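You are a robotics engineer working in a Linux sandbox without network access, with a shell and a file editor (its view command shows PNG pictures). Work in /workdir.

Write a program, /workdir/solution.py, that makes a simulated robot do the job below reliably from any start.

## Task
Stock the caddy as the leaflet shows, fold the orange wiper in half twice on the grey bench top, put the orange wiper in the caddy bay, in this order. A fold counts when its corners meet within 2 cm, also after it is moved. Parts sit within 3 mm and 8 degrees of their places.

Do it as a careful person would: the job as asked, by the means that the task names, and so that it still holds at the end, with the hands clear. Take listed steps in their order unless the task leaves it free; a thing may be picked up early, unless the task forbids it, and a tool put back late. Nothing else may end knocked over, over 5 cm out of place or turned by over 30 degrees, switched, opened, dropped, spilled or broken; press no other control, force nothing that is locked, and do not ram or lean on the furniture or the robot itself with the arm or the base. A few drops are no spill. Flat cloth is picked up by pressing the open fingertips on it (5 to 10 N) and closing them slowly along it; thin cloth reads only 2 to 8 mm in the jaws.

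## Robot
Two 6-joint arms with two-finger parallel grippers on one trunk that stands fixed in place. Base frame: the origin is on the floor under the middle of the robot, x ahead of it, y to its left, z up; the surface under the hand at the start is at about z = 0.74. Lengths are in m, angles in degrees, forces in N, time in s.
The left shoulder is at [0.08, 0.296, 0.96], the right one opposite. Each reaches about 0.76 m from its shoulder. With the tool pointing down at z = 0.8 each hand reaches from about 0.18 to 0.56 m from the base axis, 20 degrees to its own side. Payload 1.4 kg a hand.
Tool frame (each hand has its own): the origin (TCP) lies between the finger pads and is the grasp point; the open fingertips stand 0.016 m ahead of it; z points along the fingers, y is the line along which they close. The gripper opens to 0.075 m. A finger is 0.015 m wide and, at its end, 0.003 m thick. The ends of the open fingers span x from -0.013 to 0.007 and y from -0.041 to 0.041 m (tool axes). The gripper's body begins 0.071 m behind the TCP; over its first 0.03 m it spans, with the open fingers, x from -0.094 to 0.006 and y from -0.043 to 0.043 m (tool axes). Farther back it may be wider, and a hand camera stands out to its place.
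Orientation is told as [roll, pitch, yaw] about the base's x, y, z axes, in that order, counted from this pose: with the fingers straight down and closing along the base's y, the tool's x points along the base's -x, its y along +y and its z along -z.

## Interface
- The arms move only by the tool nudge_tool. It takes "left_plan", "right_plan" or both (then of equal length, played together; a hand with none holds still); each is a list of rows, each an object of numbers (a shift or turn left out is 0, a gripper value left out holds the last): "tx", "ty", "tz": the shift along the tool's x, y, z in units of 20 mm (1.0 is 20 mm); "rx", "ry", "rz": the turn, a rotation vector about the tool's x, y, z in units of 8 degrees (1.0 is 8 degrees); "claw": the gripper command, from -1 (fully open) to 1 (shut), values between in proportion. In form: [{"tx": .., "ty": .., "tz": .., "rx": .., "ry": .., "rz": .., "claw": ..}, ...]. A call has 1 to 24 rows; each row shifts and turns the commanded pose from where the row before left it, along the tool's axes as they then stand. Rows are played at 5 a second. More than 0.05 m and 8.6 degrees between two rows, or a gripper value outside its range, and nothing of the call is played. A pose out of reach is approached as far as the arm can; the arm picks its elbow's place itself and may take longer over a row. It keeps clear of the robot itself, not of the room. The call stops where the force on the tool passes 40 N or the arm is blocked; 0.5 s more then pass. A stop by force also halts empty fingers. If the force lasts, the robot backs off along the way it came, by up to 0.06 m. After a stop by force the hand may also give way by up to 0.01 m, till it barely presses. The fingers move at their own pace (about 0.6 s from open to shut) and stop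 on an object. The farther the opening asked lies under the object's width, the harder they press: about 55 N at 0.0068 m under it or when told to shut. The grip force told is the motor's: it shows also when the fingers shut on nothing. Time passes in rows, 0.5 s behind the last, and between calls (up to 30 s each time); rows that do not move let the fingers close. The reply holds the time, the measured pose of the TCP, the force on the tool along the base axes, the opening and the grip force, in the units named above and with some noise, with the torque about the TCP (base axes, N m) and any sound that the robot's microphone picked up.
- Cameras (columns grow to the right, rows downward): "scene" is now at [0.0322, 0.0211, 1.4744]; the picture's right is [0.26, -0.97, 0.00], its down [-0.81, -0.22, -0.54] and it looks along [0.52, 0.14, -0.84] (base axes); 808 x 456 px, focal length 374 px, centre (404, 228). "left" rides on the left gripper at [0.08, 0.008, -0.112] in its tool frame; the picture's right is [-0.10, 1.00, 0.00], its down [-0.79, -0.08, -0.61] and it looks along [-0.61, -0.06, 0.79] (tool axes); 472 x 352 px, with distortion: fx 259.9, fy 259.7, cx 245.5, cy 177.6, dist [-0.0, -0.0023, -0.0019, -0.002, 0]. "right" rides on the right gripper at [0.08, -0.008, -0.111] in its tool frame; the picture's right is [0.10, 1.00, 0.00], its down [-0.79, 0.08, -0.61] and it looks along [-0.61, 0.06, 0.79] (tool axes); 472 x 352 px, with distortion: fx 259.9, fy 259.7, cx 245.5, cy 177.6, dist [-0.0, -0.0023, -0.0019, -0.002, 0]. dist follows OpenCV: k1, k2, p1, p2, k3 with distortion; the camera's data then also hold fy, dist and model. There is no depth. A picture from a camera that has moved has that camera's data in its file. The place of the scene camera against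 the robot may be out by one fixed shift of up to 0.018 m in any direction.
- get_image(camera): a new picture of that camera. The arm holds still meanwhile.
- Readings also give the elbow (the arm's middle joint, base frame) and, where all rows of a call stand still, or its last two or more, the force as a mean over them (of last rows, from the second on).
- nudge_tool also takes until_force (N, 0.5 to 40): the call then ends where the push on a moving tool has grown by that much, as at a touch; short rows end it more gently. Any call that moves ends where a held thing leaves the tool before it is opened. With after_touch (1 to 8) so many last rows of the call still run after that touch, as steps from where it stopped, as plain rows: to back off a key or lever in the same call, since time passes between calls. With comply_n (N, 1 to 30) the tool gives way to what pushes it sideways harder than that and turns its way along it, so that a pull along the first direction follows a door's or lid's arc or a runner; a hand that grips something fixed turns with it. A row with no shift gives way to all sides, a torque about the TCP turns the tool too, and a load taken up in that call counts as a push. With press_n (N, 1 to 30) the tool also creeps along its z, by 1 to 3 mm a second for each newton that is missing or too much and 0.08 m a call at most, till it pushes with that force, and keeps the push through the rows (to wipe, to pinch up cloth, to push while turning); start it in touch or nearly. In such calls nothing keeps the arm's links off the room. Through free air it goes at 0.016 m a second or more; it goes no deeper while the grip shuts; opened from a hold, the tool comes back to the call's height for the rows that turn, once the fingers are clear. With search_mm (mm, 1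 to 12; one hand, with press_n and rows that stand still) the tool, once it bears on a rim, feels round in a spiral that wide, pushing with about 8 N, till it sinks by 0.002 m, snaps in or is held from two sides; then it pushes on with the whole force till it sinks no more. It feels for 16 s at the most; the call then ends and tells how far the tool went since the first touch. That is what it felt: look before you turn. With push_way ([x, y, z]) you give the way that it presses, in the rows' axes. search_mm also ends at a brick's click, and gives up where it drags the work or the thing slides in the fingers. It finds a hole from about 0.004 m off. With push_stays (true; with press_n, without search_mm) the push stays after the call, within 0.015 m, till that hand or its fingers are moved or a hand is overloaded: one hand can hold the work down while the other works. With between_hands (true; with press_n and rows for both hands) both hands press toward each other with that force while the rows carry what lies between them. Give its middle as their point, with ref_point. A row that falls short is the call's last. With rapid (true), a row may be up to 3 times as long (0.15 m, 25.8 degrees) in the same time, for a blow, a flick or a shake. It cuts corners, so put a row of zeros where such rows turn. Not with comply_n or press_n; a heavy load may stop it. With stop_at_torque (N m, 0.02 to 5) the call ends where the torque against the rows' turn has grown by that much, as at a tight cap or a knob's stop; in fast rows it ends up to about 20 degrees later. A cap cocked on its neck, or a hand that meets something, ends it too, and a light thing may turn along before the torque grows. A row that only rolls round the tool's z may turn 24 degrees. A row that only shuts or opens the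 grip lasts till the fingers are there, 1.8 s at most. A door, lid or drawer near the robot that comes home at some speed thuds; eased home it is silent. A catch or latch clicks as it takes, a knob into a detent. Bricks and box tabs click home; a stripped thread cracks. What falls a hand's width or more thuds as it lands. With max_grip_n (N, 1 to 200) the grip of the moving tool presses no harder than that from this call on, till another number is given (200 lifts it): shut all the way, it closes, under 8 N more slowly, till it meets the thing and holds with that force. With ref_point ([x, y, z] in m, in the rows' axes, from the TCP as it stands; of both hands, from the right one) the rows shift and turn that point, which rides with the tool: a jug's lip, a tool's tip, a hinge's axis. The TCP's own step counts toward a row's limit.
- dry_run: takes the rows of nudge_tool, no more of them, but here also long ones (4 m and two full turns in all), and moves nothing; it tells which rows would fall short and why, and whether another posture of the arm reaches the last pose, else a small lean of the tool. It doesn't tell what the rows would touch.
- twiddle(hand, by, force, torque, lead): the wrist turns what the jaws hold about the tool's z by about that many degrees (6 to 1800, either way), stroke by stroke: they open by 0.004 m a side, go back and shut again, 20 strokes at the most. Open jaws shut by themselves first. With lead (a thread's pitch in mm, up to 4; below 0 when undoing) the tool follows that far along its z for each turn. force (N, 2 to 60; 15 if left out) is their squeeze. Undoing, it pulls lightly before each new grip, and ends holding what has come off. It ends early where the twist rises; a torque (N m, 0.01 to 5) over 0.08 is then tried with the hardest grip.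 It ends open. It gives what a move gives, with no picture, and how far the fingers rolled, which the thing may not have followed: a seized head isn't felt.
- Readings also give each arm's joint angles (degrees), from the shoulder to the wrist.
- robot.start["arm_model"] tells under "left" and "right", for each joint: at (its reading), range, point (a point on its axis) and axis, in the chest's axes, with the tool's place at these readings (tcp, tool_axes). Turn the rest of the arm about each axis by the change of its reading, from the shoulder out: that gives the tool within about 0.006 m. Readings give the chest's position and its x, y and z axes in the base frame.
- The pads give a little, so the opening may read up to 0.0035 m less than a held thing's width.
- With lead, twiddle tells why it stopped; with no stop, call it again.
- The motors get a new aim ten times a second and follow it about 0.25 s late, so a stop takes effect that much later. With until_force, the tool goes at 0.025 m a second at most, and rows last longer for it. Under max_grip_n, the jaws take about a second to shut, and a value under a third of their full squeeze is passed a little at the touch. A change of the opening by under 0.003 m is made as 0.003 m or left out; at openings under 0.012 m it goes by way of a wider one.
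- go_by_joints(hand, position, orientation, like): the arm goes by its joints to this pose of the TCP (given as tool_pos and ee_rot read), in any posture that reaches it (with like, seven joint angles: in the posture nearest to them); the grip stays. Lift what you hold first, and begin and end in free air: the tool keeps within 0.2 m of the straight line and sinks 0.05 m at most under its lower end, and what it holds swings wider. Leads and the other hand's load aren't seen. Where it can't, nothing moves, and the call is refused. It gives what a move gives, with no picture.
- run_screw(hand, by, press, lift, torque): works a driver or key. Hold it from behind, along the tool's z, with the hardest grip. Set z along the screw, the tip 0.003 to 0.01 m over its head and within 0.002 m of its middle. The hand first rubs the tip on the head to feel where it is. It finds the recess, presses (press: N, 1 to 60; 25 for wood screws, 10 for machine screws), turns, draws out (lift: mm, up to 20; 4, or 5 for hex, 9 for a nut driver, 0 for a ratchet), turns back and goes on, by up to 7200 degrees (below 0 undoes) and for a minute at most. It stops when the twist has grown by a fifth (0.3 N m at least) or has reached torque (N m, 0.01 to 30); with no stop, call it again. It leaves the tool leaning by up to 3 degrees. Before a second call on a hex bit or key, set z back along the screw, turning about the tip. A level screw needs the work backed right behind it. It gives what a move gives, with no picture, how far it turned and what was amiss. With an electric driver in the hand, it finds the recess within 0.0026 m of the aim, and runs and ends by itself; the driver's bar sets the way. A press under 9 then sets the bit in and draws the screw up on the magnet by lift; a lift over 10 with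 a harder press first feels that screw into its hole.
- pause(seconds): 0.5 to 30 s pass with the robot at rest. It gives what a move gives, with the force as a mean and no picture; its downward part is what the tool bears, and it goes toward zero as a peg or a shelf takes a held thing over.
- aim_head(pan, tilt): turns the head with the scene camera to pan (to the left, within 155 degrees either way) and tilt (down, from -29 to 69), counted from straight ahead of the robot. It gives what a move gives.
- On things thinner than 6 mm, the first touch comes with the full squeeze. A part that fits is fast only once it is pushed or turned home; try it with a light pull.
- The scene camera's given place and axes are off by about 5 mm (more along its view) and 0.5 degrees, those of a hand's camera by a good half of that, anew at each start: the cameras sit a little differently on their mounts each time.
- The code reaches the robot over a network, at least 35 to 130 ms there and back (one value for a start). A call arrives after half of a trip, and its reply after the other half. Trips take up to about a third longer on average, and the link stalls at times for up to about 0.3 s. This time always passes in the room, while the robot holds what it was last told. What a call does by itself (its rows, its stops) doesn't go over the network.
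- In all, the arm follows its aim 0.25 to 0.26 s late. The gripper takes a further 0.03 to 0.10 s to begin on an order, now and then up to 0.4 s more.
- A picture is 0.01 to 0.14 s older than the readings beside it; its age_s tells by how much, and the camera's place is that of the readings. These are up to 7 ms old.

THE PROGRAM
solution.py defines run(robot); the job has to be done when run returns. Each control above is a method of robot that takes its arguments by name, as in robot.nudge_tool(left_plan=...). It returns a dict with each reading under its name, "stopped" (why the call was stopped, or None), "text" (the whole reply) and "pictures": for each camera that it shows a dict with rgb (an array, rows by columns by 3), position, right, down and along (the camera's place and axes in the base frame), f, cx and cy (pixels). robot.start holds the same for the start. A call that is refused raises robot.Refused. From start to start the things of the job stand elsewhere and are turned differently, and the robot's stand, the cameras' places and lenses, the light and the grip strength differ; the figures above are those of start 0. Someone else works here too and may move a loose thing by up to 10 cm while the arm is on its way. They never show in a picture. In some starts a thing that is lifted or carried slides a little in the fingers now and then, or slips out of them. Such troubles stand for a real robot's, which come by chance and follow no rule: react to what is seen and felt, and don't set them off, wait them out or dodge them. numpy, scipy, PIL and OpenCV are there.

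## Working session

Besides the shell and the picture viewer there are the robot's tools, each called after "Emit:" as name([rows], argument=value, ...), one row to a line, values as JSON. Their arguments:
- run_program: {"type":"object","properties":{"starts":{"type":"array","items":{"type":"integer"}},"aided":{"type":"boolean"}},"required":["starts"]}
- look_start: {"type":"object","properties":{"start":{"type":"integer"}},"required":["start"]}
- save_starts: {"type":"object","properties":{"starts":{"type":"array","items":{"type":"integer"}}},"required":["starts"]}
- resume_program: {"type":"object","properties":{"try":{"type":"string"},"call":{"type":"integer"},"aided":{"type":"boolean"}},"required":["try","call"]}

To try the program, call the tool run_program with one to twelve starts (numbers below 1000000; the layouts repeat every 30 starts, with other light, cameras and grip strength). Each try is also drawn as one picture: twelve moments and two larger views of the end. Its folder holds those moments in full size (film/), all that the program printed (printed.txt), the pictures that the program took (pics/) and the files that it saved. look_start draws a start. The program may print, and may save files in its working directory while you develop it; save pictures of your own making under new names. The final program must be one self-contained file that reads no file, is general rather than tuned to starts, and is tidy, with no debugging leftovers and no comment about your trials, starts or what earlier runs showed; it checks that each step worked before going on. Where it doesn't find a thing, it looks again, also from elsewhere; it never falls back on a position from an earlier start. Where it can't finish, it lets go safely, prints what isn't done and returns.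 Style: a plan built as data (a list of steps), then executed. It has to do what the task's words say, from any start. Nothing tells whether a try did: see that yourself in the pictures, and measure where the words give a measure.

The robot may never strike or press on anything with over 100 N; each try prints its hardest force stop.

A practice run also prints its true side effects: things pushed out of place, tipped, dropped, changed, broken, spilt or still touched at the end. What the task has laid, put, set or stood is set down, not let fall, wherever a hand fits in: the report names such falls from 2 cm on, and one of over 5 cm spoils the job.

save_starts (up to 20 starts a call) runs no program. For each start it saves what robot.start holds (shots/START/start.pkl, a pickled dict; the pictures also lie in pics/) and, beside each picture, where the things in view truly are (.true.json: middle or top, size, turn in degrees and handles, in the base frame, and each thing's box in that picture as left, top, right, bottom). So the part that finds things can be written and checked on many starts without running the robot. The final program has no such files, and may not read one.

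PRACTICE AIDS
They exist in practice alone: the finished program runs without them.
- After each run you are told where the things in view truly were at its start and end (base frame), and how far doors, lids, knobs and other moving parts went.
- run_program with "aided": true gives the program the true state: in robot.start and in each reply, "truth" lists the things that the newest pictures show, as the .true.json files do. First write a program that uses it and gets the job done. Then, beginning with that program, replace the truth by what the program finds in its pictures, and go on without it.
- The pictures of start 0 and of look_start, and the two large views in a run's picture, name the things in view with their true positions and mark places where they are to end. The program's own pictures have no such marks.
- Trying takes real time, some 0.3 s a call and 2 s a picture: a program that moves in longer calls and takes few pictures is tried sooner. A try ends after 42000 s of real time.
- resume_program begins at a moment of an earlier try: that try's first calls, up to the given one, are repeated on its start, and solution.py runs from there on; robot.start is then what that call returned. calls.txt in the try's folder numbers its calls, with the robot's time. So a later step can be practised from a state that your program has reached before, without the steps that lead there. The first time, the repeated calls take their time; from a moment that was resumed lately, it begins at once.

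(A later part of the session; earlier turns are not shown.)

Emit:
run_program(starts=[5,10,22,25,6,15], aided=true)

```text
start 5: the program ran to its end; ended at 447 s after 262 calls; force stops 0; side effects: none; picture: runs/086_start5/film.png
truly, at the start (base frame, m): oil bottle middle [0.484, 0.358, 0.784], turned 125.0 degrees; spirit bottle middle [0.522, 0.534, 0.778], turned -100.0 degrees; grease pot middle [0.558, 0.401, 0.764], turned -142.0 degrees; polish bottle middle [0.389, 0.493, 0.774], turned 100.0 degrees; swab tube middle [0.729, 0.411, 0.78], turned -170.0 degrees; brass brush middle [0.505, 0.45, 0.781], turned -93.0 degrees; go gauge middle [0.408, 0.442, 0.773], turned -98.0 degrees; loupe middle [0.614, 0.388, 0.761], turned 88.0 degrees; no-go gauge middle [0.298, 0.451, 0.773], turned -85.0 degrees; bristle brush middle [0.367, 0.337, 0.781], turned -95.0 degrees; orange wiper middle [0.541, -0.046, 0.763], its own corners [[0.544, -0.053, 0.743], [0.485, -0.125, 0.741], [0.559, -0.022, 0.741], [0.564, 0.069, 0.741]], 24% lying open; caddy bay top [0.398, 0.205, 0.744], turned -90.0 degrees; care caddy middle [0.448, 0.205, 0.752], turned -90.0 degrees
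truly, at the end (base frame, m): oil bottle middle [0.484, 0.358, 0.784], turned 125.0 degrees; spirit bottle middle [0.522, 0.534, 0.778], turned -100.0 degrees; grease pot middle [0.558, 0.401, 0.764], turned -142.0 degrees; polish bottle middle [0.389, 0.493, 0.774], turned 100.0 degrees; swab tube middle [0.729, 0.411, 0.78], turned -170.0 degrees; brass brush middle [0.505, 0.45, 0.781], turned -93.0 degrees; go gauge middle [0.408, 0.442, 0.773], turned -98.0 degrees; loupe middle [0.614, 0.388, 0.761], turned 88.0 degrees; no-go gauge middle [0.298, 0.451, 0.773], turned -85.0 degrees; bristle brush middle [0.367, 0.337, 0.781], turned -95.0 degrees; orange wiper middle [0.497, -0.156, 0.746], its own corners [[0.537, -0.035, 0.741], [0.425, -0.029, 0.741], [0.338, -0.281, 0.752], [0.519, -0.253, 0.752]], 61% lying open; grey bench top top [0.598, -0.01, 0.74], turned -90.0 degrees; caddy bay top [0.398, 0.205, 0.744], turned -90.0 degrees

start 10: the program ran to its end; ended at 587 s after 334 calls; force stops 0; side effects: none; picture: runs/086_start10/film.png
truly, at the start (base frame, m): oil bottle middle [0.657, 0.218, 0.784], turned -141.0 degrees; spirit bottle middle [0.432, 0.379, 0.778], turned 60.0 degrees; grease pot middle [0.621, 0.282, 0.764], turned 175.0 degrees; polish bottle middle [0.462, 0.266, 0.774], turned -141.0 degrees; brass brush middle [0.516, 0.292, 0.781], turned -58.0 degrees; go gauge middle [0.35, 0.187, 0.773], turned -100.0 degrees; loupe middle [0.541, 0.198, 0.761], turned 136.0 degrees; no-go gauge middle [0.447, 0.313, 0.773], turned -69.0 degrees; bristle brush middle [0.448, 0.192, 0.781], turned -62.0 degrees; orange wiper middle [0.545, -0.233, 0.762], its own corners [[0.55, -0.249, 0.741], [0.5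, -0.331, 0.749], [0.569, -0.22, 0.741], [0.552, -0.126, 0.741]], 21% lying open; grey bench top top [0.648, -0.16, 0.74], turned -90.0 degrees; caddy bay top [0.448, 0.055, 0.744], turned -90.0 degrees; care caddy middle [0.498, 0.055, 0.752], turned -90.0 degrees
truly, at the end (base frame, m): oil bottle middle [0.657, 0.218, 0.784], turned -141.0 degrees; spirit bottle middle [0.432, 0.379, 0.778], turned 60.0 degrees; grease pot middle [0.621, 0.282, 0.764], turned 175.0 degrees; polish bottle middle [0.462, 0.266, 0.774], turned -141.0 degrees; swab tube middle [0.716, 0.376, 0.78], turned 49.0 degrees; brass brush middle [0.516, 0.292, 0.781], turned -58.0 degrees; go gauge middle [0.35, 0.187, 0.773], turned -100.0 degrees; loupe middle [0.541, 0.198, 0.761], turned 136.0 degrees; no-go gauge middle [0.447, 0.313, 0.773], turned -69.0 degrees; bristle brush middle [0.448, 0.192, 0.781], turned -62.0 degrees; orange wiper middle [0.487, -0.298, 0.758], its own corners [[0.467, -0.23, 0.768], [0.528, -0.235, 0.742], [0.458, -0.289, 0.743], [0.462, -0.394, 0.747]], 20% lying open; grey bench top top [0.648, -0.16, 0.74], turned -90.0 degrees; caddy bay top [0.448, 0.055, 0.744], turned -90.0 degrees

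start 22: the program ran to its end; ended at 445 s after 245 calls; force stops 0; side effects: none; picture: runs/086_start22/film.png
truly, at the start (base frame, m): oil bottle middle [0.51, 0.236, 0.784], turned -8.0 degrees; spirit bottle middle [0.483, 0.383, 0.778], turned -88.0 degrees; grease pot middle [0.6, 0.145, 0.764], turned -93.0 degrees; polish bottle middle [0.619, 0.246, 0.774], turned 14.0 degrees; swab tube middle [0.284, 0.372, 0.78], turned 147.0 degrees; brass brush middle [0.437, 0.232, 0.781], turned -111.0 degrees; go gauge middle [0.317, 0.189, 0.773], turned -103.0 degrees; loupe middle [0.303, 0.226, 0.761], turned 92.0 degrees; no-go gauge middle [0.312, 0.273, 0.773], turned -71.0 degrees; bristle brush middle [0.441, 0.19, 0.781], turned -72.0 degrees; orange wiper middle [0.458, -0.279, 0.765], its own corners [[0.468, -0.284, 0.741], [0.403, -0.355, 0.741], [0.501, -0.26, 0.76], [0.473, -0.17, 0.741]], 19% lying open; grey bench top top [0.548, -0.16, 0.74], turned -90.0 degrees; caddy bay top [0.348, 0.055, 0.744], turned -90.0 degrees; care caddy middle [0.398, 0.055, 0.752], turned -90.0 degrees
truly, at the end (base frame, m): oil bottle middle [0.51, 0.236, 0.784], turned -8.0 degrees; spirit bottle middle [0.483, 0.383, 0.778], turned -88.0 degrees; grease pot middle [0.6, 0.145, 0.764], turned -93.0 degrees; polish bottle middle [0.619, 0.246, 0.774], turned 14.0 degrees; swab tube middle [0.284, 0.372, 0.78], turned 147.0 degrees; brass brush middle [0.437, 0.232, 0.781], turned -111.0 degrees; go gauge middle [0.317, 0.189, 0.773], turned -103.0 degrees; loupe middle [0.303, 0.226, 0.761], turned 92.0 degrees; no-go gauge middle [0.312, 0.273, 0.773], turned -71.0 degrees; bristle brush middle [0.441, 0.19, 0.781], turned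 -72.0 degrees; orange wiper middle [0.458, -0.25, 0.743], its own corners [[0.549, -0.121, 0.771], [0.318, -0.118, 0.741], [0.338, -0.397, 0.741], [0.55, -0.385, 0.751]], 86% lying open; grey bench top top [0.548, -0.16, 0.74], turned -90.0 degrees; caddy bay top [0.348, 0.055, 0.744], turned -90.0 degrees

start 25: the program ran to its end; ended at 511 s after 281 calls; force stops 0; side effects: none; picture: runs/086_start25/film.png
truly, at the start (base frame, m): oil bottle middle [0.507, 0.265, 0.784], turned -85.0 degrees; spirit bottle middle [0.41, 0.229, 0.778], turned -69.0 degrees; grease pot middle [0.462, 0.385, 0.764], turned 4.0 degrees; polish bottle middle [0.58, 0.252, 0.774], turned -128.0 degrees; swab tube middle [0.555, 0.142, 0.78], turned 46.0 degrees; brass brush middle [0.453, 0.217, 0.781], turned -90.0 degrees; go gauge middle [0.301, 0.254, 0.773], turned -85.0 degrees; loupe middle [0.197, 0.29, 0.761], turned 62.0 degrees; no-go gauge middle [0.254, 0.328, 0.773], turned -67.0 degrees; bristle brush middle [0.225, 0.215, 0.781], turned -93.0 degrees; orange wiper middle [0.373, -0.197, 0.763], its own corners [[0.375, -0.222, 0.741], [0.304, -0.263, 0.741], [0.411, -0.177, 0.748], [0.425, -0.092, 0.741]], 23% lying open; grey bench top top [0.498, -0.16, 0.74], turned -90.0 degrees; caddy bay top [0.298, 0.055, 0.744], turned -90.0 degrees; care caddy middle [0.348, 0.055, 0.752], turned -90.0 degrees; leaflet middle [0.707, -0.02, 0.873], turned -88.0 degrees
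truly, at the end (base frame, m): oil bottle middle [0.507, 0.265, 0.784], turned -85.0 degrees; spirit bottle middle [0.41, 0.229, 0.778], turned -69.0 degrees; grease pot middle [0.462, 0.385, 0.764], turned 4.0 degrees; polish bottle middle [0.58, 0.252, 0.774], turned -128.0 degrees; swab tube middle [0.555, 0.142, 0.78], turned 46.0 degrees; brass brush middle [0.453, 0.217, 0.781], turned -90.0 degrees; go gauge middle [0.301, 0.254, 0.773], turned -85.0 degrees; loupe middle [0.197, 0.29, 0.761], turned 62.0 degrees; no-go gauge middle [0.254, 0.328, 0.773], turned -67.0 degrees; bristle brush middle [0.225, 0.215, 0.781], turned -93.0 degrees; orange wiper middle [0.446, -0.253, 0.744], its own corners [[0.544, -0.12, 0.783], [0.349, -0.115, 0.741], [0.29, -0.387, 0.754], [0.5, -0.361, 0.75]], 78% lying open; grey bench top top [0.498, -0.16, 0.74], turned -90.0 degrees; caddy bay top [0.298, 0.055, 0.744], turned -90.0 degrees

start 6: the program ran to its end; ended at 718 s after 407 calls; force stops 0; side effects: none; picture: runs/086_start6/film.png
truly, at the start (base frame, m): oil bottle middle [0.556, 0.306, 0.784], turned 54.0 degrees; spirit bottle middle [0.795, 0.426, 0.778], turned -130.0 degrees; grease pot middle [0.399, 0.462, 0.764], turned -112.0 degrees; polish bottle middle [0.328, 0.315, 0.774], turned -159.0 degrees; swab tube middle [0.443, 0.383, 0.78], turned 158.0 degrees; brass brush middle [0.502, 0.376, 0.781], turned -59.0 degrees; go gauge middle [0.495, 0.333, 0.773], turned -95.0 degrees; loupe middle [0.649, 0.418, 0.761], turned 76.0 degrees; no-go gauge middle [0.351, 0.364, 0.773], turned -58.0 degrees; bristle brush middle [0.405, 0.322, 0.781], turned -78.0 degrees; orange wiper middle [0.6, -0.101, 0.763],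 its own corners [[0.59, -0.102, 0.742], [0.541, -0.19, 0.746], [0.63, -0.075, 0.759], [0.63, 0.018, 0.744]], 25% lying open; caddy bay top [0.448, 0.155, 0.744], turned -90.0 degrees; care caddy middle [0.498, 0.155, 0.752], turned -90.0 degrees
truly, at the end (base frame, m): oil bottle middle [0.556, 0.306, 0.784], turned 54.0 degrees; spirit bottle middle [0.795, 0.426, 0.778], turned -130.0 degrees; grease pot middle [0.399, 0.462, 0.764], turned -112.0 degrees; polish bottle middle [0.328, 0.315, 0.774], turned -159.0 degrees; swab tube middle [0.443, 0.383, 0.78], turned 158.0 degrees; brass brush middle [0.502, 0.376, 0.781], turned -59.0 degrees; go gauge middle [0.495, 0.333, 0.773], turned -95.0 degrees; loupe middle [0.649, 0.418, 0.761], turned 76.0 degrees; no-go gauge middle [0.351, 0.364, 0.773], turned -58.0 degrees; bristle brush middle [0.405, 0.322, 0.781], turned -78.0 degrees; orange wiper middle [0.511, -0.164, 0.746], its own corners [[0.392, -0.313, 0.741], [0.582, -0.274, 0.769], [0.571, -0.029, 0.747], [0.367, -0.045, 0.741]], 78% lying open; grey bench top top [0.648, -0.06, 0.74], turned -90.0 degrees; caddy bay top [0.448, 0.155, 0.744], turned -90.0 degrees

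start 15: the program ran to its end; ended at 807 s after 434 calls; force stops 0; side effects: press wiper on the floor; picture: runs/086_start15/film.png
truly, at the start (base frame, m): oil bottle middle [0.523, 0.217, 0.784], turned 109.0 degrees; spirit bottle middle [0.594, 0.31, 0.778], turned -38.0 degrees; grease pot middle [0.623, 0.209, 0.764], turned -127.0 degrees; polish bottle middle [0.395, 0.28, 0.774], turned 78.0 degrees; swab tube middle [0.46, 0.299, 0.78], turned -11.0 degrees; brass brush middle [0.523, 0.279, 0.781], turned -75.0 degrees; go gauge middle [0.341, 0.217, 0.773], turned -99.0 degrees; loupe middle [0.345, 0.321, 0.761], turned -153.0 degrees; no-go gauge middle [0.343, 0.267, 0.773], turned -120.0 degrees; bristle brush middle [0.425, 0.228, 0.781], turned -87.0 degrees; orange wiper middle [0.539, -0.325, 0.765], its own corners [[0.526, -0.315, 0.741], [0.492, -0.413, 0.741], [0.579, -0.31, 0.741], [0.567, -0.213, 0.748]], 19% lying open; grey bench top top [0.598, -0.16, 0.74], turned -90.0 degrees; caddy bay top [0.398, 0.055, 0.744], turned -90.0 degrees; care caddy middle [0.448, 0.055, 0.752], turned -90.0 degrees
truly, at the end (base frame, m): oil bottle middle [0.523, 0.217, 0.784], turned 109.0 degrees; spirit bottle middle [0.594, 0.31, 0.778], turned -38.0 degrees; grease pot middle [0.623, 0.209, 0.764], turned -127.0 degrees; polish bottle middle [0.395, 0.28, 0.774], turned 78.0 degrees; swab tube middle [0.46, 0.299, 0.78], turned -11.0 degrees; brass brush middle [0.523, 0.279, 0.781], turned -75.0 degrees; go gauge middle [0.341, 0.217, 0.773], turned -99.0 degrees; loupe middle [0.345, 0.321, 0.761], turned -153.0 degrees; no-go gauge middle [0.343, 0.267, 0.773], turned -120.0 degrees; bristle brush middle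 [0.425, 0.228, 0.781], turned -87.0 degrees; orange wiper middle [0.22, -0.196, 0.008], its own corners [[0.313, -0.011, 0.001], [0.173, -0.184, 0.027], [0.182, -0.385, 0.001], [0.197, -0.216, 0.033]], 36% lying open; grey bench top top [0.598, -0.16, 0.74], turned -90.0 degrees; caddy bay top [0.398, 0.055, 0.744], turned -90.0 degrees
```

```bash
cd /workdir/dev; sed -i 's/ims=ims\[:cols\]/ims=ims[-cols:]/' sv.py; ./SS.sh 6 9 0.65
```

```text
== 086_start10
 # cycle0 0.0191; hem cost 9.8; c [0.0]; c [0.0018]; # drawn 0.328; c [0.0015]; # drawn 0.379; c [0.002]; c [0.0035]; c [0.0025]; # cycle1 0.0769; misfit edges [0.251 0.276] blunt [0.009 0.01 0.013 0.005]; misfit [0.276 0.2937 0.2512 0.291 ] 0.0022 -0.01 0.0125; hem cost 2.1; c [0.002, 0.002]; # cycle2 0.0819; misfit edges [0.28 0.282] blunt [0.011 0.004 0.006 0.006]; misfit [0.2819 0.2923 0.2799 0.2896] 0.0049 -0.0077 0.003; hem cost 2.3; hem cost 2.6; c [0.002, 0.0025]; # cycle3 0.0712; hem cost 2.1; hem cost 3.8; c [0.002, 0.0022]; # cycle4 0.067; hem cost 2.5; hem cost 3.9; c [0.002, 0.0022]; # cycle5 0.0608; hem cost 3.9; hem cost 5.9; c [0.0015]; # drawn 0.324; c [0.0015]; # drawn 0.287; c [0.0027]; # drawn 0.236; c [0.0043]; c [0.0013]; # drawn 0.203; c [0.005]; c [0.002]; TROUBLE a move was cut short (stopped in row 1 (right hand): the held thing left the tool; the commanded pose is now the measured one); # end 0.0166;

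== 086_start15
 # cycle0 0.0202; hem cost 9.0; c [0.0024]; # drawn 0.235; c [0.0]; c [0.0]; c [0.0]; TROUBLE the fingers did not catch the wiper; # cycle1 0.0245; hem cost 6.6; c [0.0033]; c [0.0024]; # drawn 0.294; c [0.0015]; TROUBLE the wiper slipped out of the fingers; # cycle2 0.0159; hem cost 11.3; c [0.0044]; c [0.0073]; # drawn 0.311; c [0.0]; c [0.0037]; c [0.0026]; # drawn 0.286; c [0.0015]; # drawn 0.326; c [0.0022]; c [0.0037]; c [0.0055]; c [0.002]; # cycle3 0.0498; hem cost 5.1; c [0.0015]; # drawn 0.395; c [0.002]; c [0.002]; # cycle4 0.0737; hem cost 2.6; c [0.0022, 0.0022]; # cycle5 0.0669; hem cost 2.9; c [0.002]; # drawn 0.371; c [0.0099]; c [0.0097]; c [0.0022]; c [0.0022]; TROUBLE a move was cut short (out of reach); # end 0.0084;

== 086_start22
 # cycle0 0.0173; hem cost 9.5; c [0.0087]; c [0.0023]; # drawn 0.309; c [0.0008]; # drawn 0.388; c [0.0004]; c [0.0023]; c [0.0042]; c [0.0038]; c [0.0027]; # cycle1 0.0676; hem cost 2.0; hem cost 3.2; hem cost 5.2; c [0.0019, 0.0]; TROUBLE the fingers did not catch the wiper; # cycle2 0.0663; hem cost 2.1; hem cost 3.9; hem cost 5.9; c [0.0019, 0.0019]; TROUBLE the hands cannot take the wiper where it lies; # cycle3 0.0648; hem cost 2.0; gaps [ 0.08 0.08 0.039 0.053 0.087 0.046 0.035 0.017 -0.003]; TROUBLE there is no free way for the arms; # cycle4 0.0648; hem cost 1.9; gaps [ 0.081 0.081 0.04 0.054 0.085 0.045 0.035 0.017 -0.003]; TROUBLE there is no free way for the arms; # cycle5 0.0648; hem cost 2.0; c [0.0023]; # drawn 0.331; c [0.0019]; # drawn 0.346; c [0.0027]; c [0.0]; c [0.0023]; # end 0.0759;

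== 086_start25
 # cycle0 0.0203; hem cost 9.4; c [0.0049]; c [0.0038]; c [0.0038]; # drawn 0.204; c [0.0024]; # drawn 0.332; c [0.0014]; # drawn 0.303; c [0.0014]; # drawn 0.364; c [0.0019]; c [0.0022]; # cycle1 0.0757; misfit edges [0.268 0.255] blunt [0.001 0.01 0.013 0.006]; misfit [0.2547 0.2908 0.2682 0.2873] 0.0043 -0.0095 0.0049; hem cost 1.5; c [0.0019, 0.0022]; # cycle2 0.0757; misfit edges [0.29 0.251] blunt [0.001 0.006 0.015 0.02 ]; misfit [0.2508 0.29 0.2898 0.2728] 0.011 -0.0165 0.0201; hem cost 3.5; hem cost 3.9; hem cost 4.9; c [0.0024, 0.0019]; TROUBLE the hands cannot take the wiper where it lies; # cycle3 0.0752; misfit edges [0.285 0.264] blunt [0.009 0.002 0.015 0.015]; misfit [0.264 0.2995 0.2852 0.2515] 0.0099 -0.0117 0.0109; hem cost 3.2; hem cost 4.6; hem cost 5.2; c [0.0019, 0.0022]; TROUBLE the hands cannot take the wiper where it lies; # cycle4 0.0746; hem cost 4.3; hem cost 4.8; c [0.0024, 0.0084]; # cycle5 0.0747; hem cost 3.1; hem cost 4.3; c [0.0014]; # drawn 0.358; c [0.0016]; c [0.0024]; # end 0.0666;

== 086_start5
 # cycle0 0.0213; hem cost 11.5; c [0.0038]; c [0.0059]; c [0.0042]; # drawn 0.265; c [0.0018]; # drawn 0.363; c [0.0021]; c [0.0024]; # cycle1 0.0788; misfit edges [0.268 0.264] blunt [0.003 0.002 0.007 0.008]; misfit [0.264 0.2954 0.2677 0.2933] 0.0172 -0.0064 0.0045; hem cost 1.7; c [0.0021, 0.0024]; # cycle2 0.0812; misfit edges [0.277 0.284] blunt [0.006 0.009 0.004 0.001]; misfit [0.2842 0.2949 0.2774 0.2815] 0.004 -0.0089 0.0033; hem cost 2.4; c [0.0, 0.0021]; TROUBLE the fingers did not catch the wiper; # cycle3 0.08; misfit edges [0.28 0.274] blunt [0.007 0.009 0.006 0.001]; misfit [0.2739 0.2958 0.2802 0.2795] 0.0051 -0.0089 0.0001; hem cost 2.3; hem cost 2.8; c [0.0, 0.0021]; TROUBLE the fingers did not catch the wiper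; # cycle4 0.0769; misfit edges [0.291 0.246] blunt [0.006 0.009 0.012 0.001]; misfit [0.2456 0.301 0.2905 0.2755] 0.0064 -0.0105 0.0074; hem cost 2.2; hem cost 3.7; c [0.0024, 0.0024]; # cycle5 0.0801; misfit edges [0.267 0.286] blunt [0.008 0.008 0.003 0.004]; misfit [0.2856 0.2967 0.2671 0.2796] 0.0142 -0.0061 0.0092; hem cost 2.5; c [0.0014]; # drawn 0.386; c [0.0021]; c [0.0]; c [0.0021]; # end 0.0559;

== 086_start6
 # cycle0 0.0228; hem cost 10.1; c [0.0019]; # drawn 0.269; c [0.0003]; c [0.0019]; # drawn 0.322; c [0.0004]; c [0.0019]; # drawn 0.311; c [0.0006]; c [0.0]; c [0.0022]; # drawn 0.320; c [0.0016]; c [0.0025]; # cycle1 0.0666; hem cost 3.5; hem cost 5.5; hem cost 6.2; c [0.0019, 0.0022]; # cycle2 0.0757; misfit edges [0.319 0.225] blunt [0.024 0.012 0.036 0.017]; misfit [0.2255 0.2725 0.3189 0.305 ] 0.0166 -0.0265 0.005; hem cost 15.3; c [0.0]; c [0.0019]; # drawn 0.354; c [0.0021]; c [0.0]; c [0.0]; c [0.0019]; # cycle3 0.0726; hem cost 3.0; hem cost 4.9; c [0.0027, 0.0022]; # cycle4 0.0731; hem cost 4.3; c [0.0034, 0.0019]; # cycle5 0.0607; hem cost 3.2; hem cost 3.8; c [0.0022]; # drawn 0.368; c [0.0022]; c [0.0]; c [0.0022]; # end 0.0708;

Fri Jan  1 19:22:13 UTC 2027
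```

View /workdir/view/v.png

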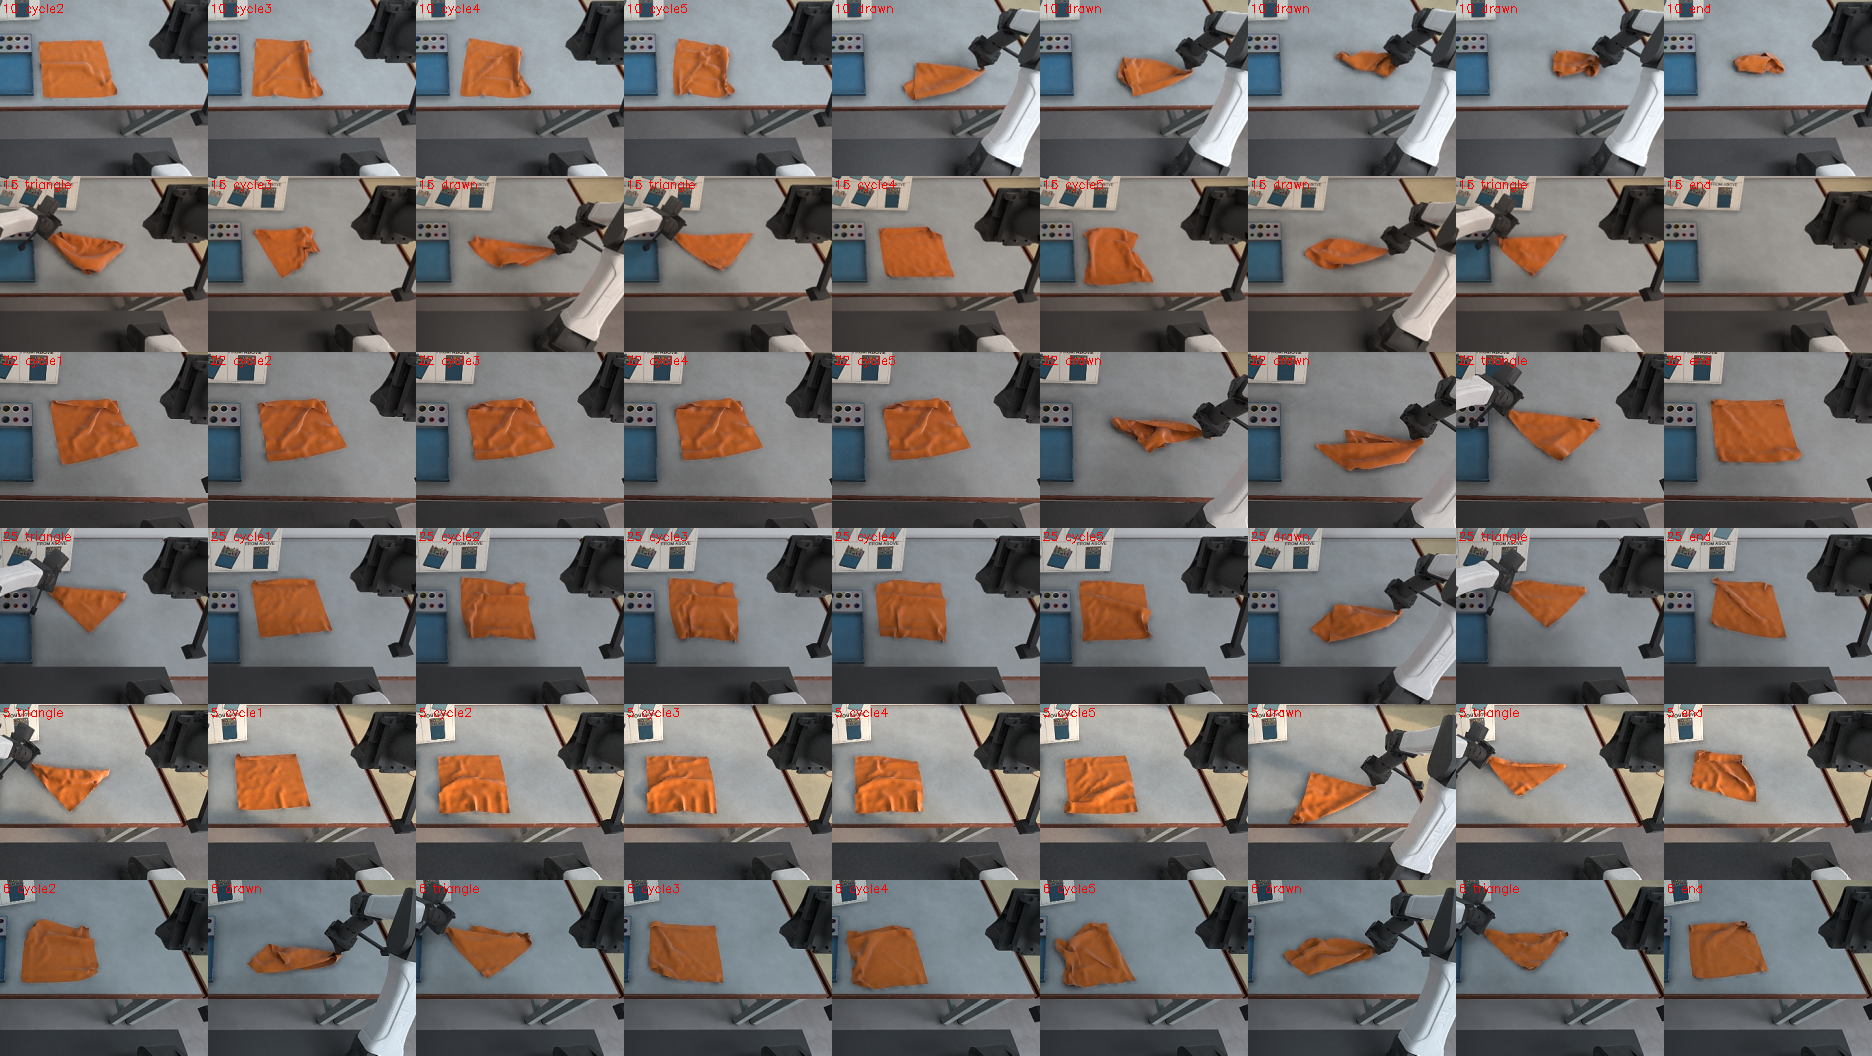

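```bash
cd /workdir/dev; tail -12 ../runs/086_start15/log.txt | cut -c1-200; grep "out of reach" ../runs/086_start15/moves.txt | tail -4 | cut -c1-60,150-420; for s in 5 10 22 25 6 15; do echo $s $(grep -E "# cycle. 0" ../runs/086_start$s/log.txt | sed 's/\[[0-9]*s c\([0-9]*\) t[0-9.]*\] # cycle/c\1:/' | tr '\n' ';'); done; grep -h "held thing left" ../runs/086_start10/moves.txt | cut -c1-200; grep -B4 "slipped" ../runs/086_start15/log.txt | cut -c1-150
```

```text
[2036s c427 t787.1] wiper closed [[0.325, -0.217, 0.743], [0.519, -0.408, 0.742], [0.334, -0.24, 0.743], [0.513, -0.086, 0.786]] 0.41 0.787 sides [0.233 0.272 0.25  0.24 ]
[2039s c428 t788.3] track left 11 1.5
[2039s c428 t788.3] track right 11 0.0
[2057s c430 t795.5] TROUBLE a move was cut short (out of reach)
[2057s c430 t795.5] track left 5 8.4
[2058s c430 t795.5] track right 5 5.8
[2072s c432 t801.0] track left 9 0.0
[2072s c432 t801.0] track right 9 0.0
[2082s c434 t806.8] # end 0.0084
[2082s c434 t806.8] tips [([0.235, -0.577], 7, [0.128, 0.032], 0.155)]
[2082s c434 t806.8] wiper # end [[0.313, -0.011, 0.001], [0.173, -0.184, 0.027], [0.182, -0.385, 0.001], [0.197, -0.216, 0.033]] 0.36 0.033 sides [0.238 0.224 0.203 0.173]
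[2082s c434 t806.8] # end fold1 err [0.2241 0.1727] all 0.3963
5 c3:0 0.0213;c102:1 0.0788;c132:2 0.0812;c149:3 0.08;c166:4 0.0769;c195:5 0.0801;
10 c3:0 0.0191;c100:1 0.0769;c128:2 0.0819;c156:3 0.0712;c185:4 0.067;c214:5 0.0608;
22 c3:0 0.0173;c125:1 0.0676;c141:2 0.0663;c157:3 0.0648;c160:4 0.0648;c163:5 0.0648;
25 c3:0 0.0203;c135:1 0.0757;c166:2 0.0757;c185:3 0.0752;c201:4 0.0746;c230:5 0.0747;
6 c3:0 0.0228;c163:1 0.0666;c191:2 0.0757;c285:3 0.0726;c312:4 0.0731;c341:5 0.0607;
15 c3:0 0.0202;c65:1 0.0245;c115:2 0.0159;c271:3 0.0498;c325:4 0.0737;c354:5 0.0669;
c260 t450.3 right at [ 0.4245 -0.251   0.7588] off [-0.4 -1.8  1.4] [ 0.08  0.07 -0.65  1.08  0.79 -0.25] F [-0.4  0.3 -0.1] open 0.0075 {} stopped in row 19 (right hand): the held thing left the tool
c330 t577.6 right at [ 0.4588 -0.3094  1.1501] off [  12.4 -215.5  -17.9] [-34.9   -6.2    7.82   4.21 -18.07  -5.54] F [ 1.9 -0.3  1.2] open 0.0 {} stopped in row 1 (right hand): the held thing left 
[400s c105 t186.4] touch {'right': (array([-1.3,  0.2, -0.2]), array([0.4, 0.8, 6.5]))}
[410s c108 t191.3] closed [0.0015]
[410s c108 t191.3] wiper closed [[0.367, -0.293, 0.767], [0.432, -0.231, 0.753], [0.37, -0.348, 0.745], [0.392, -0.508, 0.766]] 0.38 0.779 sides [0.21
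[412s c109 t192.4] track right 11 6.3
[427s c111 t199.7] TROUBLE the wiper slipped out of the fingers
```

```bash
cd /workdir/dev; tail -9 ../runs/086_start15/moves.txt | cut -c1-330; grep -E "^c(10[6-9]|11[0-3]) " ../runs/086_start15/moves.txt | cut -c1-200
```

```text
c428 t788.3 right at [ 0.3618 -0.2391  0.7866] off [1.4 2.7 2.2] [ 0.43 -0.51  0.11 -0.31  0.09  0.38] F [ 0.7 -0.2 -1.2] open 0.0022 {} None []
c430 t795.5 left at [ 0.222  -0.1439  1.0668] off [ -0.  -30.7  14. ] [ 0.6  -0.97  0.94 -8.14 -0.79  1.64] F [ 0.3  -4.26 -0.81] open 0.0022 {} None []
c430 t795.5 right at [ 0.2118 -0.3396  1.0534] off [-10.7  22.7  -1.7] [ 0.53 -0.41  0.22  4.23 -4.76  0.12] F [-1.13  5.45 -0.14] open 0.0022 {} None []
c431 t799.7 left at [ 0.2436 -0.1419  0.7944] off [11.   5.  18.3] [ -1.01  -8.18  11.48 -11.45   1.3   -0.69] F [  1.9 -12.3  -1.1] open 0.0022 {} None []
c431 t799.7 right at [ 0.2269 -0.3373  0.7883] off [ 1.  -1.7  8. ] [-5.71  1.6  -3.63  5.19 -5.72 -1.83] F [-1.6 11.8  1.4] open 0.0022 {} None []
c432 t801.0 left at [ 0.2247 -0.0832  0.7841] off [-18.8  58.  -15.5] [-1.54  0.44  1.34 13.51  1.03 -2.58] F [-0.41  0.12  0.18] open 0.0403 {} None []
c432 t801.0 right at [ 0.2406 -0.3783  0.7849] off [ 13.9 -41.6  -5.6] [-0.92  0.5  -1.6  -3.35 11.94 -0.32] F [ 0.27  0.2  -0.18] open 0.0403 {} None []
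c433 t806.8 left at [0.2815 0.2858 1.1432] off [ 1.3 -5.6  2.9] [ 5.38  0.68 -0.83  0.22  5.46  0.4 ] F [ 0.4  0.1 -0.6] open 0.0403 {} None []
c433 t806.8 right at [ 0.2742 -0.2892  1.1366] off [-6.1  2.1 -3.2] [ 1.66 -3.12  2.9  -1.59  1.2  -0.04] F [ 0.6 -0.7 -0.5] open 0.0403 {} None []
c107 t191.3 right at [ 0.4305 -0.2296  0.7562] off [-2.1  1.5  0.3] [ 0.01 -0.39  0.48 -0.07 -0.69 -0.18] F [-0.13  1.2   4.88] open 0.0015 {} None []
c109 t192.4 right at [ 0.4339 -0.2315  0.7833] off [ 3.3 -2.   2.1] [-0.37 -0.12 -0.36  0.09  0.13 -0.57] F [ 0.3 -0.4 -1.1] open 0.0015 {} None []
c111 t199.7 right at [ 0.3965 -0.0936  1.1673] off [-1.3 -1.8 -2. ] [-0.08 -0.49  1.   -0.15 -0.   -0.18] F [-0.63 -0.36 -1.03] open 0.0 {} None []
c112 t203.9 right at [ 0.3995 -0.091   0.781 ] off [3.  2.6 2.7] [ 0.05 -0.03 -0.8   0.53  0.14  0.35] F [-0.6  0.3  0.9] open 0.0 {} None []
c113 t205.1 left at [0.2822 0.2909 1.1421] off [ 1.3  0.8 -0.1] [-0.25  0.29 -0.1  -0.09 -0.04 -0.03] F [ 0.04 -0.05 -1.08] open 0.04 {} None []
c113 t205.1 right at [ 0.4004 -0.0904  0.7829] off [ 1.   0.4 -1.1] [-0.02  0.36  0.1  -0.81  0.03 -0.03] F [ 0.08  0.32 -0.66] open 0.04 {} None []
```

```bash
cd /workdir/dev; python3 - <<'EOF'
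s=open('src/62_handling.py').read()
a=s.index('def let_go')
s=s[:a]+'''def let_go(rig, room, hands=SIDE):
    """Bring held cloth down well within the bench's edge, open the hands and take them out of the way."""
    holding = {hand: tip for hand, tip in tips(rig, hands).items() if rig.arms[hand].opening < 0.012 and tip[2] > WIPER_Z + 0.035}
    with suppress(Trouble):
        if holding:
            inward = max(room.front + 0.15 - min(tip[0] for tip in holding.values()), 0) * level(0)
            tracks = {hand: [tip + inward / 2, *line(tip + inward, at_height(tip + inward, WIPER_Z + 0.02), 4)] for hand, tip in holding.items()}
            lead_wiper(rig, room, tracks, {hand: rig.arms[hand].pose[:3, :3] for hand in holding})
    rig.shift(dict.fromkeys(hands, 0.003 * UP), jaws=dict.fromkeys(hands, PLEAT_OPENING), rest=2)
    park(rig, room, hands)
'''
open('src/62_handling.py','w').write(s)
s=open('src/40_room.py').read()
s=s.replace("for hand, track in tracks.items()) > 0.03:","for hand, track in tracks.items()) > 0.045:")
open('src/40_room.py','w').write(s)
s=open('src/64_spreading.py').read()
s=s.replace("TIP_DEPTH = 0.017","TIP_DEPTH = 0.019\nPLEATED_SPAN = 0.196")
s=s.replace("max(room.front + 0.025, 0.275)","max(room.front + 0.015, 0.275)").replace("room.front + 0.03)\n    pinches","room.front + 0.012)\n    pinches")
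a=s.index('def trail'); b=s.index('def unfold')
s=s[:a]+'''def draw_along(rig, room, ends, axes, way, length, drag=0.0):
    """Lift held cloth of a length until it hangs free, and draw it out along a way to just over end points."""
    stations = [(length + drag + 0.01, length + 0.03)] + [(1.08 * up - 0.016 + drag, up) for up in np.linspace(length - 0.01, 0.02, 6)]
    tracks = {hand: [end - back * way + up * UP for back, up in stations + [(0, 0.015)]] for hand, end in ends.items()}
    carry_wiper(rig, room, {hand: track[0] for hand, track in tracks.items()}, axes)
    rig.look('scene'); W('hanging')  #dbg
    lead_wiper(rig, room, {hand: track[1:] for hand, track in tracks.items()}, axes)


def lay_out(rig, room, holds, way, length, drag):
    """Draw held cloth out along a way and set it down in these holds."""
    draw_along(rig, room, {hand: hold.pinch.at(0) for hand, hold in holds.items()},
               {hand: hold.axes for hand, hold in holds.items()}, way, length, drag)
    set_down(rig, holds)


'''+s[b:]
s=s.replace('''ends = {"left": start + [0.22, -0.02, 0], "right": start + [0.22, -0.015 - span_of(rig), 0]}''','''ends = {"left": start + [0.24, -0.02, 0], "right": start + [0.24, -0.015 - span_of(rig), 0]}''')
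s=s.replace('''ends = {"left": start + [0.255, -0.03, 0], "right": start + [0.255, 0.015 - WIPER_SIDE, 0]}''','''ends = {"left": start + [0.29, -0.02, 0], "right": start + [0.29, -0.02 - min(span_of(rig) + 0.02, WIPER_SIDE - 0.04), 0]}''')
s=s.replace('''level(0), 0.28)''','''level(0), 0.27)''')
a=s.index("    turn, start = wrapped(-90 - heading_of(right - left))"); b=s.index('def lies_flat')
s=s[:a]+'''    turn, start = wrapped(-90 - heading_of(right - left)), working_corner(room) - (WIPER_SIDE - PLEATED_SPAN) / 2 * level(90)
    ends = {"left": start, "right": start - PLEATED_SPAN * level(90)}
    pinches = {hand: [hold.pinch.moved(taking(hold.pinch.at(0), turn, ends[hand]))] for hand, hold in holds.items()}
    lay_out(rig, room, choose_holds(room, pinches), level(180), 0.28, min(0.655 - 0.29 - start[0], 0.07))
    park(rig, room)


'''+s[b:]
s=s.replace("awkward = abs(wrapped(-90 - heading_of(span))) > 110","awkward = abs(wrapped(-90 - heading_of(span))) > 45 or bulges[0] > bulges[1]").replace(" + 2 * (bulges[0] > bulges[1])\n","\n")
open('src/64_spreading.py','w').write(s)
s=open('src/66_folding.py').read()
s=s.replace("-across, 0.135)","-across, 0.135, 0.015)")
open('src/66_folding.py','w').write(s)
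EOF
cat > c37.py <<'EOF'
def run(robot):
    rig,caddy=dev_setup(robot,False); room=dev_room(caddy)
    for n in range(2):
        o=survey(rig,f'cycle{n}'); lies_flat(o)
        try: smooth(rig,room,o,*hem_to_smooth(room,o))
        except Trouble as e: dbg('TROUBLE',e); let_go(rig,room)
    lies_flat(survey(rig,'end'))
EOF
python3 build.py c37.py 10
```

```text
(no output)
```

Emit:
resume_program(try="086_start10", call=100, aided=true)

```text
start 10: the program ran to its end; ended at 227 s after 28 calls; force stops 0; side effects: none; picture: runs/087_start10/film.png
truly, at the start (base frame, m): oil bottle middle [0.657, 0.218, 0.784], turned -141.0 degrees; spirit bottle middle [0.432, 0.379, 0.778], turned 60.0 degrees; grease pot middle [0.621, 0.282, 0.764], turned 175.0 degrees; polish bottle middle [0.462, 0.266, 0.774], turned -141.0 degrees; brass brush middle [0.516, 0.292, 0.781], turned -58.0 degrees; go gauge middle [0.35, 0.187, 0.773], turned -100.0 degrees; loupe middle [0.541, 0.198, 0.761], turned 136.0 degrees; no-go gauge middle [0.447, 0.313, 0.773], turned -69.0 degrees; bristle brush middle [0.448, 0.192, 0.781], turned -62.0 degrees; orange wiper middle [0.545, -0.233, 0.762], its own corners [[0.55, -0.249, 0.741], [0.5, -0.331, 0.749], [0.569, -0.22, 0.741], [0.552, -0.126, 0.741]], 21% lying open; grey bench top top [0.648, -0.16, 0.74], turned -90.0 degrees; caddy bay top [0.448, 0.055, 0.744], turned -90.0 degrees; care caddy middle [0.498, 0.055, 0.752], turned -90.0 degrees
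truly, at the end (base frame, m): oil bottle middle [0.657, 0.218, 0.784], turned -141.0 degrees; spirit bottle middle [0.432, 0.379, 0.778], turned 60.0 degrees; grease pot middle [0.621, 0.282, 0.764], turned 175.0 degrees; polish bottle middle [0.462, 0.266, 0.774], turned -141.0 degrees; swab tube middle [0.716, 0.376, 0.78], turned 49.0 degrees; brass brush middle [0.516, 0.292, 0.781], turned -58.0 degrees; go gauge middle [0.35, 0.187, 0.773], turned -100.0 degrees; loupe middle [0.541, 0.198, 0.761], turned 136.0 degrees; no-go gauge middle [0.447, 0.313, 0.773], turned -69.0 degrees; bristle brush middle [0.448, 0.192, 0.781], turned -62.0 degrees; orange wiper middle [0.449, -0.239, 0.742], its own corners [[0.594, -0.383, 0.742], [0.592, -0.092, 0.741], [0.299, -0.094, 0.744], [0.311, -0.38, 0.755]], 97% lying open; grey bench top top [0.648, -0.16, 0.74], turned -90.0 degrees; caddy bay top [0.448, 0.055, 0.744], turned -90.0 degrees
```

```bash
cd /workdir/dev; X="chosen|touch" ./SS.sh 1 9 0.65; R=$(ls ../runs | tail -1); python3 mm.py 6 1 $R:0,1,2,3,4,5,6,7,8,9,10,11,12,15,16,19,22,24
```

```text
== 087_start10
 # cycle0 0.0769; misfit edges [0.251 0.276] blunt [0.008 0.01 0.013 0.006]; misfit [0.2758 0.2937 0.2513 0.291 ] 0.0022 -0.01 0.0126; hem cost 2.1; chosen 8.3 [(0, 30, ([ 0.3823, -0.1392])), (0, 0, ([ 0.3846, -0.3664]))]; chosen 8.3 [(0, 30, ([ 0.3844, -0.1334])), (0, 0, ([ 0.3842, -0.3548]))]; touch {'left': (([ 0.2, 1.7, -0.8]), ([0.1, 0. , 9.5])), 'right': (([-0.6, 0.6, -0.6]), ([ 1.6, 0.6, 10.6]))}; c [0.002, 0.002]; chosen 7.1 [(0, 10, ([ 0.3224, -0.1143])), (0, 0, ([ 0.3224, -0.3503]))]; touch {'left': (([-0.1, -0.8, 3.8]), ([-1., 1., 2.])), 'right': (([-3. , -0.4, -0.6]), ([-0.1, 0.5, 3.1]))}; # cycle1 0.0886; misfit edges [0.304 0.304] blunt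 [0.018 0.005 0.005 0.001]; misfit [0.304 0.2863 0.3037 0.2958] 0.0031 -0.0127 0.0002; hem cost 8.4;TypeError: Value after * must be an iterable, not NoneType;

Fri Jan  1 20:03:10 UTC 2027Traceback (most recent call last):
  File "/workdir/dev/mm.py", line 7, in <module>
    d=pickle.load(open(glob.glob(f'../runs/{R}/v{int(n):03d}_*.pkl')[0],'rb')); im=d['view']['rgb']
                       ~~~~~~~~~~~~~~~~~~~~~~~~~~~~~~~~~~~~~~~~~~~~~^^^
IndexError: list index out of range
```

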